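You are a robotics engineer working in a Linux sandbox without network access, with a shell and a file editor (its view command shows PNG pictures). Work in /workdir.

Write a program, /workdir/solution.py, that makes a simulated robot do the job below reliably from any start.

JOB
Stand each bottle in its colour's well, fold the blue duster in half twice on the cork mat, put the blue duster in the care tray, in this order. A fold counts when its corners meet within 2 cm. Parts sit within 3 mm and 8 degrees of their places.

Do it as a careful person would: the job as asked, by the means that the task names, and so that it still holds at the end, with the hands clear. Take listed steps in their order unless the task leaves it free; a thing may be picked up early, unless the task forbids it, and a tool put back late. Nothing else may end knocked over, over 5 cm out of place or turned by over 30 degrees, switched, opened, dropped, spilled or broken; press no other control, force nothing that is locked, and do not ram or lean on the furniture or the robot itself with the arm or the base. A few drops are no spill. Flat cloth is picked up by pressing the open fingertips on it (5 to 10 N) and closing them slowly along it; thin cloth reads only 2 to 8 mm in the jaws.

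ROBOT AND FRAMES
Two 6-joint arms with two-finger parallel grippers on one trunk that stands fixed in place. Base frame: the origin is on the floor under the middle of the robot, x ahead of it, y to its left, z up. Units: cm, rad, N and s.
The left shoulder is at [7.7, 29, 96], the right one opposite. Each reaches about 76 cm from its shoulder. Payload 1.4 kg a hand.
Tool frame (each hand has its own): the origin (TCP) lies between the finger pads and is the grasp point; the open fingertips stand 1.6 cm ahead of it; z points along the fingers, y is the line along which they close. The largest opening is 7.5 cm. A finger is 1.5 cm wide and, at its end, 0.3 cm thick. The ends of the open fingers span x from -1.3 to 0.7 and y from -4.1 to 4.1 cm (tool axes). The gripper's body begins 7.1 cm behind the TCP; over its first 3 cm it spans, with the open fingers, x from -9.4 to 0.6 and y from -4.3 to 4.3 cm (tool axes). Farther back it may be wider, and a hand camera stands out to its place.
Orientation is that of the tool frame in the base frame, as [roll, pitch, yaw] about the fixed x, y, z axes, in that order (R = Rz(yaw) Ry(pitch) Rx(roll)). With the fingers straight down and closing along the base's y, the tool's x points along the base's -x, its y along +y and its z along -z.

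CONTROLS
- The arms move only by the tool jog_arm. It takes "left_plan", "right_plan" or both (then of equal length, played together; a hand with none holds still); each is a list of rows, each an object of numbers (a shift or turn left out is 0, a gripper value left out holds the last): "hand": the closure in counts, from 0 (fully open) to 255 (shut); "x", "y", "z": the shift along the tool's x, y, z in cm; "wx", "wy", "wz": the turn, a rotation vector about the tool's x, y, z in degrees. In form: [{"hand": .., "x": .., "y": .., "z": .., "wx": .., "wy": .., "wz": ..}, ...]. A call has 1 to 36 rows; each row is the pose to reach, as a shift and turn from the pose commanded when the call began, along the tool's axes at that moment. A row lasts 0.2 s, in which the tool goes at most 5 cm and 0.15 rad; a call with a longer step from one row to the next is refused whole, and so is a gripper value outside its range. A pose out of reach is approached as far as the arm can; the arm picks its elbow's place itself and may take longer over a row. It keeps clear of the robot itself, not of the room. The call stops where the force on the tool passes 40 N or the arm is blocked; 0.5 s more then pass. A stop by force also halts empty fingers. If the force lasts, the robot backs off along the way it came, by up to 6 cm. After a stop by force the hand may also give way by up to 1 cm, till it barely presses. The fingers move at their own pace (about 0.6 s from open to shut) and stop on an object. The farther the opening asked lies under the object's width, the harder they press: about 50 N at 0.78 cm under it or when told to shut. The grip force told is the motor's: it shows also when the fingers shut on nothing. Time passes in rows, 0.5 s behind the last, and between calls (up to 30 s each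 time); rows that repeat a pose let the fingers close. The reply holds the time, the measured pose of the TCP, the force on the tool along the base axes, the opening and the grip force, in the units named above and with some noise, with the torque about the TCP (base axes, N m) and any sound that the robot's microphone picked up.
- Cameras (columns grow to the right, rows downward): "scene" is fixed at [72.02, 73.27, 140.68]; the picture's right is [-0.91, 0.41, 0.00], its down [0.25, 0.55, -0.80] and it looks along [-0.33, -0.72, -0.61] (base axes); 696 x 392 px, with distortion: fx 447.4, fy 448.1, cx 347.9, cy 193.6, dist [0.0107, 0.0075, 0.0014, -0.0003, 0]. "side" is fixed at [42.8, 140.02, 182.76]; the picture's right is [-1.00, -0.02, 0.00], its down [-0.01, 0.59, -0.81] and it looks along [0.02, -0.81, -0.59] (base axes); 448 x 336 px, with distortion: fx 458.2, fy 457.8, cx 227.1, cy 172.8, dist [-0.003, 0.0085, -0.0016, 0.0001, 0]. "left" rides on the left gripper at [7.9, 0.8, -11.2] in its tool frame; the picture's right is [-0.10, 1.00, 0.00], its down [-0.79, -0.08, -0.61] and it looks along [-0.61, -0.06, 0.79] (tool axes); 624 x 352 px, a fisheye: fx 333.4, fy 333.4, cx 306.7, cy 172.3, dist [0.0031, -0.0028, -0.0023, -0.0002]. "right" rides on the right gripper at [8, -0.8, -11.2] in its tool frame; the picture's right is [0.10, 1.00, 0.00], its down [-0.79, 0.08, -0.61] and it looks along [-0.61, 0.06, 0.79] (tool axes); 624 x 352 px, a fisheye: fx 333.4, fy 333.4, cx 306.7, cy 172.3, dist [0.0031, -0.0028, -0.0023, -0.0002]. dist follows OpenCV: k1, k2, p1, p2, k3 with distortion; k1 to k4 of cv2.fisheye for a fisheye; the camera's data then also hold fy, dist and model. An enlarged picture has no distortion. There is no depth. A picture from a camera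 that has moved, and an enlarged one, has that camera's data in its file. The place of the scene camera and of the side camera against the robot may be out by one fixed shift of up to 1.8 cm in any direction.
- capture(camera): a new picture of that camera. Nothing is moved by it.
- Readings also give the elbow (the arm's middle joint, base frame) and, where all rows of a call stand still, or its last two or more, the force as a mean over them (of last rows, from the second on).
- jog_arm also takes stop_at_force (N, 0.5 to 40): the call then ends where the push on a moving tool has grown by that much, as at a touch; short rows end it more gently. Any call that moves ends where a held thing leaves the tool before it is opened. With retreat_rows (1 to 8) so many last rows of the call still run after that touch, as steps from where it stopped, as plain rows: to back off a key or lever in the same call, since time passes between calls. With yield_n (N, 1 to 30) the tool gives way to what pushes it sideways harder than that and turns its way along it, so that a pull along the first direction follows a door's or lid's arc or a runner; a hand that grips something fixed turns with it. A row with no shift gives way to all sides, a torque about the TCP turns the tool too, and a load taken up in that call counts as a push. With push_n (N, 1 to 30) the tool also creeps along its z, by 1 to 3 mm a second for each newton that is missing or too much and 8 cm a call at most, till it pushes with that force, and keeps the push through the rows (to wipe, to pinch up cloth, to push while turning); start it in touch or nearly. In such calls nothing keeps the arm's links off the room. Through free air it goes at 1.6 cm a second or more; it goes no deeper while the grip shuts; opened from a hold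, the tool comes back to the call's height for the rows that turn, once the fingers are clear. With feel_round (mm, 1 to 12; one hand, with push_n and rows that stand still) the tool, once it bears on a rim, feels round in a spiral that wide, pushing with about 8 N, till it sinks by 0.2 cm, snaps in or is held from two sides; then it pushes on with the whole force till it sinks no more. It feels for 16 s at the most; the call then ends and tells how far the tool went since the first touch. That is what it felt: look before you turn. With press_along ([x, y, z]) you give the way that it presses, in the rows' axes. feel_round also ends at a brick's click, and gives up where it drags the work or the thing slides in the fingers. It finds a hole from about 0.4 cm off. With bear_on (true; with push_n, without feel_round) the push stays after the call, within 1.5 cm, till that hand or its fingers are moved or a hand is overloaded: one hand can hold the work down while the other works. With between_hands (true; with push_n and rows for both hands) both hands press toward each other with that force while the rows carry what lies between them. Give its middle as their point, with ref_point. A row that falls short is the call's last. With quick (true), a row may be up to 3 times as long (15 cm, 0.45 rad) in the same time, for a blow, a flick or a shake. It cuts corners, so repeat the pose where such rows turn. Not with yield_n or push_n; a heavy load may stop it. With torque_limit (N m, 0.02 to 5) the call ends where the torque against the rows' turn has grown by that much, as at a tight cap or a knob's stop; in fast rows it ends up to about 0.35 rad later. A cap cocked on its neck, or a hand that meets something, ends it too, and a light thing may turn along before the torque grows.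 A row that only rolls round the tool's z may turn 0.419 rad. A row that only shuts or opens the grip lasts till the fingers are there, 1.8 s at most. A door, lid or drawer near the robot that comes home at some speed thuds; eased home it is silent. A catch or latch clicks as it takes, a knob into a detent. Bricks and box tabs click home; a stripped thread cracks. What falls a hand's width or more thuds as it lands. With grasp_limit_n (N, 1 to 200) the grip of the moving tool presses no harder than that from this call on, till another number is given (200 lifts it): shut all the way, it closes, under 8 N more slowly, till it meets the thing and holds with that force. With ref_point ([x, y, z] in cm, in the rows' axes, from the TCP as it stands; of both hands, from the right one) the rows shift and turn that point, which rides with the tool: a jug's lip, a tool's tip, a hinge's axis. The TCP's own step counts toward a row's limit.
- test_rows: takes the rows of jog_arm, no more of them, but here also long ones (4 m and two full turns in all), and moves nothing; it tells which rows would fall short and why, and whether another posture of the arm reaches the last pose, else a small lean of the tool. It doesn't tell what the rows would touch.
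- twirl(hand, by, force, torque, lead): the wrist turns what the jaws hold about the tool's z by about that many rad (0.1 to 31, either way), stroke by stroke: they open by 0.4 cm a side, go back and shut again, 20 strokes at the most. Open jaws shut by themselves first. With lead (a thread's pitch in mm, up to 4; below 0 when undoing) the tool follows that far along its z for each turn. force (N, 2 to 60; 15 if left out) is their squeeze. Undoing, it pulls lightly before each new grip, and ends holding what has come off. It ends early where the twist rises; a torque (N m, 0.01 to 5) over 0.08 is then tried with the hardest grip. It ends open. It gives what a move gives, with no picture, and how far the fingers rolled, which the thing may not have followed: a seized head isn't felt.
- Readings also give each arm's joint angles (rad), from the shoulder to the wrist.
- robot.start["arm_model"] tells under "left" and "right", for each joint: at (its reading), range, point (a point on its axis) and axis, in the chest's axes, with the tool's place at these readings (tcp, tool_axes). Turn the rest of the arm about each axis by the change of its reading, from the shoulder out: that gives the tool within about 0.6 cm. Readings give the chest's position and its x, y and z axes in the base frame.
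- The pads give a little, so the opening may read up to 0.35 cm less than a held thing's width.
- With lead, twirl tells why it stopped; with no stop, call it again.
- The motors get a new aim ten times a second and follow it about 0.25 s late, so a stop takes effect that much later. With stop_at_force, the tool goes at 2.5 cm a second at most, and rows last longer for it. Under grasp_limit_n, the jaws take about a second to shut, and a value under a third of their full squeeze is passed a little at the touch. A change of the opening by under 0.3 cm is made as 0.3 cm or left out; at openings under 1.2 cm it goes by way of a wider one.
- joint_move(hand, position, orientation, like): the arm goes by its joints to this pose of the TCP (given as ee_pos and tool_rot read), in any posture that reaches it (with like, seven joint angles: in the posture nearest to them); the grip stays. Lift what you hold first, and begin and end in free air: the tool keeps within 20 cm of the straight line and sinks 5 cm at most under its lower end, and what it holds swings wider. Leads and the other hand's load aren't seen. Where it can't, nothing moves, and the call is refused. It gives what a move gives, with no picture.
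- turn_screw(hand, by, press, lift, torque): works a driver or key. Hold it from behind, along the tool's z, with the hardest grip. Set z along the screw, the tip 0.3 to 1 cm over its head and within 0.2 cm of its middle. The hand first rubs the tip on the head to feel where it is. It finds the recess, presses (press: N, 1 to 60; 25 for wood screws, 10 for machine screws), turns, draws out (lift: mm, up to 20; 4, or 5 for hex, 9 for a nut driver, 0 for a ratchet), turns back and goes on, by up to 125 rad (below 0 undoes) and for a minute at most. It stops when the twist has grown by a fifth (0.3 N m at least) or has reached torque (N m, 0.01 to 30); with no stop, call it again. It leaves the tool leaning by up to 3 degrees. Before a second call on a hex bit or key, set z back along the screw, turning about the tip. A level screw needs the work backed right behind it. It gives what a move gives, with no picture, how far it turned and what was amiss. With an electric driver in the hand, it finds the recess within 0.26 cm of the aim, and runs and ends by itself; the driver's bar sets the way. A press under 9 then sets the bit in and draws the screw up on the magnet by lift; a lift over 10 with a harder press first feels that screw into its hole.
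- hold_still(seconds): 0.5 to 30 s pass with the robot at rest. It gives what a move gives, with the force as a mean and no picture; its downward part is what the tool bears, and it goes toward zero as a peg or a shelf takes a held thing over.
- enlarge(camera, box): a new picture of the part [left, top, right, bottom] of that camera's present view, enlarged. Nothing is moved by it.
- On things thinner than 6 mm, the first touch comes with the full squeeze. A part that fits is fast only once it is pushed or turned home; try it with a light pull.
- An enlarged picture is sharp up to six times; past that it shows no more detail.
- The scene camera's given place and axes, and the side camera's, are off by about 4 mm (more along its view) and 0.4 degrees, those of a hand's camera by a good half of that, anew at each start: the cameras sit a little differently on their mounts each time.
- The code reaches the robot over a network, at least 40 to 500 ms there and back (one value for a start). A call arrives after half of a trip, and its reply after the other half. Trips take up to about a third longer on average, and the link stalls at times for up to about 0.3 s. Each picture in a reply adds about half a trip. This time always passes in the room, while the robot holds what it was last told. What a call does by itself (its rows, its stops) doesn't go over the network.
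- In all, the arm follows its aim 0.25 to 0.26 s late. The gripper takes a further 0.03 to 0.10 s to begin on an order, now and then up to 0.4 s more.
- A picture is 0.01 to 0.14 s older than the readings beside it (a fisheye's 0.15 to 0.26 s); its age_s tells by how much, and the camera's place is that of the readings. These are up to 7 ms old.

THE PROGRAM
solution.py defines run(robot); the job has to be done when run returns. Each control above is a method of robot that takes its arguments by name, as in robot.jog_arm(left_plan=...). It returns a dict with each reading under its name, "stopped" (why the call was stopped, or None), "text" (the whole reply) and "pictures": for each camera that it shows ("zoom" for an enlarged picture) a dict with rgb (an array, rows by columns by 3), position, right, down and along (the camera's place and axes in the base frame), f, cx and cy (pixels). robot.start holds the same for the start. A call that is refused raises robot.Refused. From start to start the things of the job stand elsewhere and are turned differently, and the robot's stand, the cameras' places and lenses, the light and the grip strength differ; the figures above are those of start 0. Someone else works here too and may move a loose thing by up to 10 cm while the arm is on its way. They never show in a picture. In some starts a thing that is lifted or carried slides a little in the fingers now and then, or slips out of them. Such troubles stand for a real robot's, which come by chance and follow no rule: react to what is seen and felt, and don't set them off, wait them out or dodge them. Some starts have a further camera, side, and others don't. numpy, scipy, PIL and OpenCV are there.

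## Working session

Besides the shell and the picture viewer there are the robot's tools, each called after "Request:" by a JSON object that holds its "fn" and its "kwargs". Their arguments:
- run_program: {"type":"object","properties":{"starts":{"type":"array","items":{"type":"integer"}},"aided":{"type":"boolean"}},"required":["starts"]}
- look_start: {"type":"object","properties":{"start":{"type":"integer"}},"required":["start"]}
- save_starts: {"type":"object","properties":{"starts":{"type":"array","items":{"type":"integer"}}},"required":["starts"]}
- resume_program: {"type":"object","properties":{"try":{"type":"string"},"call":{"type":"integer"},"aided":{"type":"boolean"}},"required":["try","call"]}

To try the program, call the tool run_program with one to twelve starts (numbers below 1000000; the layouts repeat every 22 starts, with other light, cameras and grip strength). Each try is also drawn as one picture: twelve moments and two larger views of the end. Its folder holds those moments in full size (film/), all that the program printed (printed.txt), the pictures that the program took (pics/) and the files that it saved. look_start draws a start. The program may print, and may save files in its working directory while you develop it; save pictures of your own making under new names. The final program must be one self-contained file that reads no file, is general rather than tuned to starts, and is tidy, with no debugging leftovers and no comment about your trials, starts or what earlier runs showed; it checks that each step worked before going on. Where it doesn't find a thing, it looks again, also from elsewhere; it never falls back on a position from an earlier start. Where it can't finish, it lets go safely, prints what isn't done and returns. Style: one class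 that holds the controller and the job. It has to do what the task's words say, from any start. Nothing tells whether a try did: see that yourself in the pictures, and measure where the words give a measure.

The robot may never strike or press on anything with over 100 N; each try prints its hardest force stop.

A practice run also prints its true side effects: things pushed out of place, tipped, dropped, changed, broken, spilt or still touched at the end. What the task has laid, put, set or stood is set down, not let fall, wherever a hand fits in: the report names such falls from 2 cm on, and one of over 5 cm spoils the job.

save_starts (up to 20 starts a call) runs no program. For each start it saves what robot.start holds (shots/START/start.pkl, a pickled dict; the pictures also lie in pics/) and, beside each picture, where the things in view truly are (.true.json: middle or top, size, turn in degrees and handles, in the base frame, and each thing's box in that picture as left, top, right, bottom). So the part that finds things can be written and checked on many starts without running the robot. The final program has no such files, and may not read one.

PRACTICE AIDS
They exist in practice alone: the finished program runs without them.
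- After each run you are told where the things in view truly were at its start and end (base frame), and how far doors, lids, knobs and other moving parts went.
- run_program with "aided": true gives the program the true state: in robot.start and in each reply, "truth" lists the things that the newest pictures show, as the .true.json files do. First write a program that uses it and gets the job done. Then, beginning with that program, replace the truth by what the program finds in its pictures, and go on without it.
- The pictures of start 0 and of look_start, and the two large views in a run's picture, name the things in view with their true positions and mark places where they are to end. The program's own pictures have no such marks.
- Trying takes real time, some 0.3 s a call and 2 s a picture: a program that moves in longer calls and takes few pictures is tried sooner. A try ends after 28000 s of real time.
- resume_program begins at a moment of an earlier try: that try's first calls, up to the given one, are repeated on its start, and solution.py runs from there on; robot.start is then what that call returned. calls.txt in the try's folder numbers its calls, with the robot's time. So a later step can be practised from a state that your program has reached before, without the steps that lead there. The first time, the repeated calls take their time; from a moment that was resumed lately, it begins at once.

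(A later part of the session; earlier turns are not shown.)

```bash
cd /workdir; sed -n 1,411p src/30_ctl.py
```

```text
class CareKitJob:
    """The controller of both arms and the job that they do."""

    def __init__(self, robot):
        self.robot = robot
        self.state = robot.start
        chest = np.array(self.state["chest position"])
        self.arms = {h: arm_geometry(self.state["arm_model"][h], chest) for h in HANDS}
        self.errors = {h: np.zeros(len(ARM_SPREAD)) for h in HANDS}
        self.edges_seen = {h: [] for h in HANDS}
        self.fixed = [name for name in robot.start["pictures"] if name not in HANDS]
        self.errors.update({name: np.zeros(6) for name in self.fixed})
        self.gains = {name: np.ones(3, np.float32) for name in self.errors}
        self.views = {name: self.make_view(name, picture)
                      for name, picture in robot.start["pictures"].items()}
        self.mounts = {h: (self.views[h].given[0] - self.reading(h)[0]) @ self.reading(h)[1] for h in HANDS}
        self.mat = self.mat_yaw = self.bench = self.duster_place = None
        self.bottles, self.wells, self.seated, self.tray = {}, {}, set(), None
        self.dropped, self.lying, self.grip, self.missed_holds = set(), {}, None, []
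        self.holds_corner, self.missed_at = False, np.zeros(2)
        self.nudges, self.strip_nudge = dict.fromkeys(HANDS, 0.0), 0.0

    # ------------------------------------------------------------ cameras and calibration

    def make_view(self, name, picture):
        axes = np.array([picture[key] for key in ("right", "down", "along")], float).T
        view = SimpleNamespace(
            name=name, rgb=picture["rgb"] * self.gains[name],
            given=(np.array(picture["position"], float), Rotation.from_matrix(axes).as_matrix()),
            focal=np.array([picture["f"], picture.get("fy", picture["f"])]),
            centre=np.array([picture["cx"], picture["cy"]]),
            dist=np.array(picture.get("dist", np.zeros(5)), float),
            fisheye=picture.get("model") == "fisheye",
            tool=self.reading(name) if name in HANDS else None)
        return self.locate(view)

    def camera_pose(self, view, error):
        position, axes = view.given
        if view.tool is None:
            return position + error[:3], turn(error[3:]) @ axes
        real = true_pose(self.arms[view.name], error, *view.tool)
        mount = view.tool[1].T
        return (real[0] + real[1] @ (mount @ (position - view.tool[0]) + error[15:18]),
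                real[1] @ turn(error[18:]) @ mount @ axes)

    def locate(self, view):
        view.position, view.axes = self.camera_pose(view, self.errors[view.name])
        return view

    def mat_corners(self):
        return at_height(rectangle(self.mat, self.mat_yaw, MAT_SIDE), self.mat[2])

    def find_mat(self):
        """Search the fixed cameras' pictures for a cork square, then fit it and them exactly."""
        step, chest = 0.6, np.array(self.state["chest position"])
        grid = plane_grid(chest + [50, 0, 0], 66, step)
        cells = plane_grid(np.zeros(2), 0.62 * MAT_SIDE, step)
        best = -np.inf
        for z in chest[2] - np.arange(10, 36, 1.5):
            warm = sum(np.nan_to_num(np.clip(sample(
                warmth(self.views[name].rgb), project(self.views[name], at_height(grid, z))),
                0.02, 0.2) - 0.11) for name in self.fixed).astype(np.float32)
            for yaw in np.radians(np.arange(-12, 13, 3)):
                depth = MAT_SIDE / 2 - abs(cells @ turn(UP * yaw)[:2, :2]).max(-1)
                template = np.sign(depth) * (abs(depth) < 2.5)
                score = cv2.filter2D(warm, -1, template.astype(np.float32))
                if score.max() > best:
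                    best = score.max()
                    self.mat = at_height(grid.reshape(-1, 2)[score.argmax()], z)
                    self.mat_yaw = yaw
        for reach in (14, 6, 3):
            self.fit_mat(reach)
        self.bench, self.duster_place = self.mat[2] - MAT_THICKNESS, self.mat[:2]

    def balance(self, view):
        """Set a camera's colour gains so that the bench round the mat comes out mid grey."""
        corners = rectangle(self.mat, self.mat_yaw, MAT_SIDE + 4)
        band = np.linspace(corners, np.roll(corners, 1, 0), 40)
        values = np.nan_to_num(sample(view.rgb, project(view, at_height(band, self.bench))))
        values = values[(abs(warmth(values)) < 0.13) & (values.sum(-1) > 150)]
        if len(values) > 10:
            gain = (125 / np.median(values, 0)).astype(np.float32)
            self.gains[view.name] *= gain
            view.rgb *= gain

    def look(self, name):
        """A new picture. One from a hand is taken once the arm has stopped swinging, and also
        refines that arm's calibration."""
        for _ in range(5):
            time.sleep(STEADYING_TIME * (name in HANDS))
            view = self.make_view(name, self.robot.capture(camera=name)["pictures"][name])
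            if name not in HANDS:
                break
            if norm(view.tool[0] + view.tool[1] @ self.mounts[name] - view.given[0]) < 0.15:
                self.calibrate(view)
                break
            self.state = self.robot.hold_still(seconds=0.7)
        self.views[name] = view
        return view

    def look_closer(self, name, points):
        """An enlarged picture that holds these points, as far as the camera sees them."""
        size = self.views[name].rgb.shape[1::-1]
        pixels = project(self.views[name], points).reshape(-1, 2)
        low, high = np.clip([pixels.min(0), pixels.max(0)], 0, size)
        if (high - low).min() < 12:
            return self.look(name)
        reply = self.robot.enlarge(camera=name, box=[int(edge) for edge in (*low, *high)])
        return self.make_view(name, reply["pictures"]["zoom"])

    def fit_mat(self, reach):
        middle, yaw = self.mat, self.mat_yaw
        seen = {name: mat_edge_rays(self.views[name], self.mat_corners(), reach)
                for name in self.fixed}
        seen = {name: edges for name, edges in seen.items() if edges}
        if not seen:
            raise Unfinished("the cork mat was not found")

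        def misfit(x):
            parts = [x[4:] / np.tile(CAMERA_SPREAD, len(seen))]
            for error, (name, (rays, ends)) in zip(x[4:].reshape(-1, 6), seen.items()):
                moved = (ends - middle) @ turn(UP * x[3]).T + middle + x[:3]
                miss = edge_misfit(*self.camera_pose(self.views[name], error), rays, moved)
                parts.append(np.arcsinh(miss / 0.5))
            return np.concatenate(parts)

        start = np.concatenate([np.zeros(4)] + [self.errors[name] for name in seen])
        x = least_squares(misfit, start, x_scale="jac").x
        self.mat, self.mat_yaw = middle + x[:3], yaw + x[3]
        for error, name in zip(x[4:].reshape(-1, 6), seen):
            self.errors[name] = error
            self.locate(self.views[name])

    def calibrate(self, view):
        """Refine an arm's errors by the mat's edges in one more picture of its camera."""
        hand, seen = view.name, self.edges_seen[view.name]

        def misfit(x, pictures):
            error = x * ARM_SPREAD
            return np.concatenate([x] + [
                np.arcsinh(edge_misfit(*self.camera_pose(v, error), *edges)) * 3 / len(edges[0]) ** 0.5
                for v, edges in pictures])

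        seen[:] = seen[:4] + seen[4:][-6:]
        for reach in (36, 12, 4) if not seen else (16, 5) if len(seen) < 4 else (6,):
            edges = mat_edge_rays(view, self.mat_corners(), reach)
            if edges is None:
                return
            fit = least_squares(misfit, self.errors[hand] / ARM_SPREAD,
                                args=(seen + [(view, edges)],), max_nfev=12)
            self.errors[hand] = fit.x * ARM_SPREAD
            self.locate(view)
        seen.append((view, edges))

    # ------------------------------------------------------------ moving

    def reading(self, hand):
        return (np.array(self.state[hand + "_ee_pos"], float),
                Rotation.from_euler("xyz", self.state[hand + "_tool_rot"]).as_matrix())

    def pose(self, hand):
        return true_pose(self.arms[hand], self.errors[hand], *self.reading(hand))

    def opening(self, hand):
        return self.state[hand + "_gripper_width"]

    def jog(self, plans, **options):
        self.state = self.robot.jog_arm(**{h + "_plan": rows for h, rows in plans.items()}, **options)
        return self.state["stopped"] or ("out of reach" if "out of reach" in self.state["text"] else None)

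    def move(self, paths, speed=4.0, opening=None, **options):
        """Lead hands in step along straight lines through world poses, `speed` cm a row; they
        start and stop at half of that, to swing less.

        Returns why the robot stopped early, or None."""
        begin = {hand: self.reading(hand) for hand in paths}
        track = {hand: [begin[hand]] for hand in paths}
        stops = list(zip(*paths.values()))
        for goals in stops:
            legs = {}
            for hand, goal in zip(paths, goals):
                position, axes = read_pose(self.arms[hand], self.errors[hand], *goal)
                start = track[hand][-1]
                legs[hand] = start, position - start[0], turn_vector(start[1].T @ axes)
            count = int(max(max(norm(shift) / speed, norm(spin) / 0.14)
                            for _, shift, spin in legs.values())) + 1
            parts = np.unique([*range(1, count + 1), *[0.5] * (goals is stops[0]),
                               *[count - 0.5] * (goals is stops[-1])]) / count
            for hand, (start, shift, spin) in legs.items():
                track[hand] += [(start[0] + shift * part, start[1] @ turn(spin * part)) for part in parts]
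        for first in range(0, len(track[hand]) - 1, 36):
            plans = {}
            for hand, poses in track.items():
                origin, axes = poses[first]
                plans[hand] = [make_row(axes.T @ (p - origin), turn_vector(axes.T @ r), opening)
                               for p, r in poses[first + 1:first + 37]]
            if stopped := self.jog(plans, **options):
                return stopped
        return None

    def shift(self, hand, by, **options):
        position, axes = self.pose(hand)
        return self.move({hand: [(position + by, axes)]}, **options)

    def settle(self, goals, within=0.12):
        """Work off what the soft joints leave of the way to these poses."""
        for _ in range(4):
            off = {hand: [goal] for hand, goal in goals.items()
                   if norm(self.pose(hand)[0] - goal[0]) > within}
            if not off or self.move(off):
                return

    def set_fingers(self, hands, opening, **options):
        return self.jog({hand: [make_row(opening=opening)] for hand in hands}, **options)

    def margins(self, hand, pose):
        """How far a world pose stays from the arm's limits, its camera from the robot's body,
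        and the right arm from the wall at the bench's end."""
        arm, error = self.arms[hand], self.errors[hand]
        real = true_pose(arm, error, *pose)
        position, axes = 2 * pose[0] - real[0], pose[1] @ real[1].T @ pose[1]
        camera = position + axes @ HAND_BALLS[-1, :3] - arm.base
        shelf = max(camera[0] - SHELF_CORNER[0], camera[2] - SHELF_CORNER[1])
        column = max(norm(camera[:2]) - COLUMN_CORNER[0], camera[2] - COLUMN_CORNER[1])
        wall = 8.0
        if hand == "right":
            centres, radii = arm_corners(arm, *pose)
            wall = (centres[:, 1] - radii).min() - self.mat[1] + WALL_FROM_MAT_MIDDLE
        return np.append(inverse(arm, position, axes)[1], [shelf / 8, column / 8, wall / 8])

    def margin(self, hand, pose):
        return self.margins(hand, pose).min()

    def outward(self, hand, point):
        return bearing(point[:2] - self.arms[hand].base[:2])

    def reachable(self, hand, position, tilt=0.3, roll=0.0, heading=None):
        """The pose at this place whose lean is nearest to `tilt` and well within reach."""
        heading = self.outward(hand, position) if heading is None else heading
        poses = [(np.asarray(position, float), tool_axes(heading, lean, roll))
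                 for lean in sorted(np.arange(0, 1.7, 0.06), key=lambda lean: abs(lean - tilt))]
        return max(poses, key=lambda pose: min(self.margin(hand, pose), 0.14))

    def body(self, hand, pose, opening):
        """Centres and radii of balls that hold the fingers, the hand and the forearm."""
        finger = FINGER_BALLS + [0, opening / 2, 0, 0]
        balls = np.r_[finger, finger * [1, -1, 1, 1], HAND_BALLS]
        arm = self.arms[hand]
        points = forward(arm, inverse(arm, *pose)[0])[2]
        return (np.r_[pose[0] + balls[:, :3] @ pose[1].T, np.linspace(points[3], points[2], 5)],
                np.r_[balls[:, 3], [4.5] * 5])

    def ground(self, place):
        """The point under a place on the tray's floor, the mat or the bench."""
        if abs((place[:2] - self.mat[:2]) @ turn(UP * self.mat_yaw)[:2, :2]).max() < MAT_SIDE / 2:
            return at_height(place, self.mat[2])
        local = abs((place[:2] - self.tray.middle) @ turn(UP * self.tray.yaw)[:2, :2])
        return at_height(place, self.bench + TRAY_FLOOR * (local < TRAY_SIZE / 2).all())

    def past_rim(self, places):
        """How far places are inside the tray's bed (above 0) or outside the tray (below 0)."""
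        axes = turn(UP * self.tray.yaw)[:2, :2]
        inside = BED_SIDE / 2 - abs((places[..., :2] - self.tray.bed) @ axes).max(-1)
        outside = abs((places[..., :2] - self.tray.middle) @ axes) - TRAY_SIZE / 2
        return np.maximum(inside, 0) - norm(np.maximum(outside, 0))

    def clearance(self, centres, radii, ignore=None):
        """Least gap between balls and the bench, the tray and the bottles."""
        gaps = [centres[:, 2] - self.bench]
        if self.tray is not None:
            past = self.past_rim(centres)
            gaps += [np.hypot(past, np.maximum(gaps[0] - TRAY_HEIGHT, 0)), gaps[0] - TRAY_FLOOR * (past > 0)]
        for colour, foot in self.bottles.items():
            if colour != ignore:
                aside, above = norm(centres[:, :2] - foot[:2]), centres[:, 2] - foot[2]
                for radius, top in ((BOTTLE_RADIUS, CAP_SPAN[0]), (CAP_RADIUS, CAP_SPAN[1])):
                    gaps.append(norm(np.maximum(np.c_[aside - radius, above - top], 0)))
        return (np.min(gaps, 0) - radii).min()

    def gaps(self, poses):
        """Gaps between the arms at these poses; a hand without one stays where it is."""
        return gaps_between(*(arm_corners(self.arms[hand], *(poses.get(hand) or self.pose(hand)))
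                              for hand in HANDS))

    def stances_for(self, places, wishes, start=None, level=()):
        """Stances near to those wished that put hands' fingertips at each of these sets of points,
        within reach and clear of each other and the room, and what they lack of that.

        A hand without a point stays where it is. A `level` one has both fingertips equally high."""
        hands = list(places[0])
        still = {hand: self.pose(hand) for hand in HANDS if hand not in hands}

        def misfit(x):
            stances, soft, hard = dict(zip(hands, x.reshape(-1, 3))), [], []
            for hand, stance in stances.items():
                soft += [*(stance - wishes[hand]) * [1, 1, 1 + (hand in level)],
                         20 * (hand in level) * stance_axes(stance)[2, 1]]
            for tips in places:
                poses = {hand: self.tip_pose(tips[hand], stances[hand]) for hand in hands}
                for hand, (position, axes) in poses.items():
                    hard += [*(25 * (SPARE_MARGINS - self.margins(hand, (position, axes)))),
                             1.2 - self.clearance(position + HAND_BALLS[:, :3] @ axes.T, HAND_BALLS[:, 3])]
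                hard += list(HANDS_APART - self.gaps(poses | still))
            return np.r_[soft, np.maximum(hard, 0)]

        def descend(x):
            fit = least_squares(lambda change: misfit(x + change), 0 * x, x_scale=0.3, ftol=1e-3, max_nfev=30)
            return fit.cost, x + fit.x, fit.fun

        guesses = [[start[hand]] if start else
                   [wishes[hand] + np.r_[lean * direction(self.outward(hand, tip)), 0] for lean in (0, 0.7)]
                   for hand, tip in places[0].items()]
        _, best, misfits = min((descend(np.concatenate(guess)) for guess in itertools.product(*guesses)),
                               key=lambda fit: fit[0])
        return dict(zip(hands, best.reshape(-1, 3))), misfits[4 * len(hands):].max()

    @staticmethod
    def tip_pose(tip, stance):
        axes = stance_axes(stance)
        return tip - axes @ FINGERTIP, axes

    def tip(self, hand):
        position, axes = self.pose(hand)
        return position + axes @ FINGERTIP

    def stance(self, hand):
        position, axes = self.pose(hand)
        stance, outward = stance_of(axes), self.outward(hand, position)
        return np.r_[stance[:2], outward + wrap(stance[2] - outward)]

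    def lead(self, ways, wishes=None, speed=3.5, **options):
        """Lead fingertips in step along straight lines through points, while the hands turn
        evenly into the stances wished."""
        if not ways:
            return None
        first = {hand: self.stance(hand) for hand in ways}
        wishes = wishes or {hand: upright(stance[2]) for hand, stance in first.items()}
        points = np.array([[self.tip(hand), *way] for hand, way in ways.items()])
        turns = max(norm(wishes[hand] - first[hand]) for hand in ways)
        lengths = norm(np.diff(points, axis=1)).max(0) + 0.01
        counts = (lengths * max(1 / 7, turns / lengths.sum() / 0.5)).astype(int) + 1
        steps = np.concatenate([np.linspace(points[:, k], points[:, k + 1], count + 1)[1:]
                                for k, count in enumerate(counts)])
        stances, paths = first, {hand: [] for hand in ways}
        changes = {hand: (wishes[hand] - first[hand]) / len(steps) for hand in ways}
        for k, step in enumerate(steps, 1):
            tips = dict(zip(ways, step))
            stances = self.stances_for([tips], {hand: first[hand] + k * changes[hand] for hand in ways},
                                       {hand: stances[hand] + changes[hand] * UP for hand in ways})[0]
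            for hand in ways:
                paths[hand].append(self.tip_pose(tips[hand], stances[hand]))
        return self.move(paths, speed=speed, **options)

    def joint_path(self, hand, goal, paces):
        """Poses along a turn of all joints, arched upward as far as the way needs. With `paces`
        under 1 the arm swings and the wrist rolls early, over 1 late."""
        def room(pose):
            return min(self.clearance(*self.body(hand, pose, 5)), 3 + 8 * self.margins(hand, pose)[-3:].min())

        arm, start = self.arms[hand], self.pose(hand)
        first, last = inverse(arm, *start)[0], inverse(arm, *goal)[0]
        parts = np.linspace(0, 1, 13)[1:-1]
        enough, paths = min(3.0, room(start), room(goal)) - 0.3, []
        for lift in (0, 0.12, 0.25, 0.4, 0.55):
            joints = first + parts[:, None] ** np.r_[paces[0], [1] * 4, paces[1]] * (last - first)
            joints[:, 1] -= lift * np.sin(np.pi * parts) ** 0.5
            path = [forward(arm, angles)[:2] for angles in joints]
            paths.append((min(map(room, path)), path))
            if paths[-1][0] > enough:
                break
        return max(paths, key=lambda option: option[0])[1] + [goal]

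    def travel(self, goals, opening=None):
        """Move hands through free air to these poses, past each other."""
        options = []
        for paces in itertools.product((1, 3, 0.4), (1, 0.3, 3)):
            paths = {hand: self.joint_path(hand, goal, paces) for hand, goal in goals.items()}
            gaps = [self.gaps(dict(zip(paths, poses))).min() for poses in zip(*paths.values())]
            options.append((min(gaps), paces, paths))
            if min(gaps) > min(HANDS_APART, gaps[0], gaps[-1]) - 0.3:
                break
        _, paces, paths = max(options, key=lambda option: option[0])
        length = max(norm(self.pose(h)[0] - goal[0]) + 30 * norm(turn_vector(self.pose(h)[1].T @ goal[1]))
                     for h, goal in goals.items())
        every = 2 if length > 60 or paces != (1, 1) else 3 if length > 20 else 6
        return self.move({hand: path[every - 1::every] for hand, path in paths.items()},
                         speed=4.8, opening=opening)

    def lookout(self, hand, heading, out=22.0, height=23.0):
        """A pose near the shoulder from which the hand's camera overlooks the bench."""
        place = self.arms[hand].base[:2] + out * direction(heading)
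        place[1] = max(place[1], self.mat[1] - WALL_FROM_MAT_MIDDLE + 12)
        return self.reachable(hand, at_height(place, self.bench + height), 0.0)

    def park(self, *hands, heading=0.1):
        self.travel({hand: self.lookout(hand, heading) for hand in hands}, FULL_OPENING)

    def get_bearings(self):
        """Find the mat and calibrate the cameras and the arms by it."""
        self.find_mat()
        for hand in HANDS:
            self.calibrate(self.views[hand])
        for view in self.views.values():
            self.balance(view)
        toward = {hand: self.outward(hand, self.mat) for hand in HANDS}
        for left, right in (((toward["left"] - 0.2, 33, 17), (toward["right"] - 0.25, 36, 21)),
                            ((toward["left"] + 0.3, 22, 23), (toward["right"] - 0.5, 22, 23))):
            self.travel({"left": self.lookout("left", *left), "right": self.lookout("right", *right)})
            for hand in HANDS:
                self.look(hand)
```

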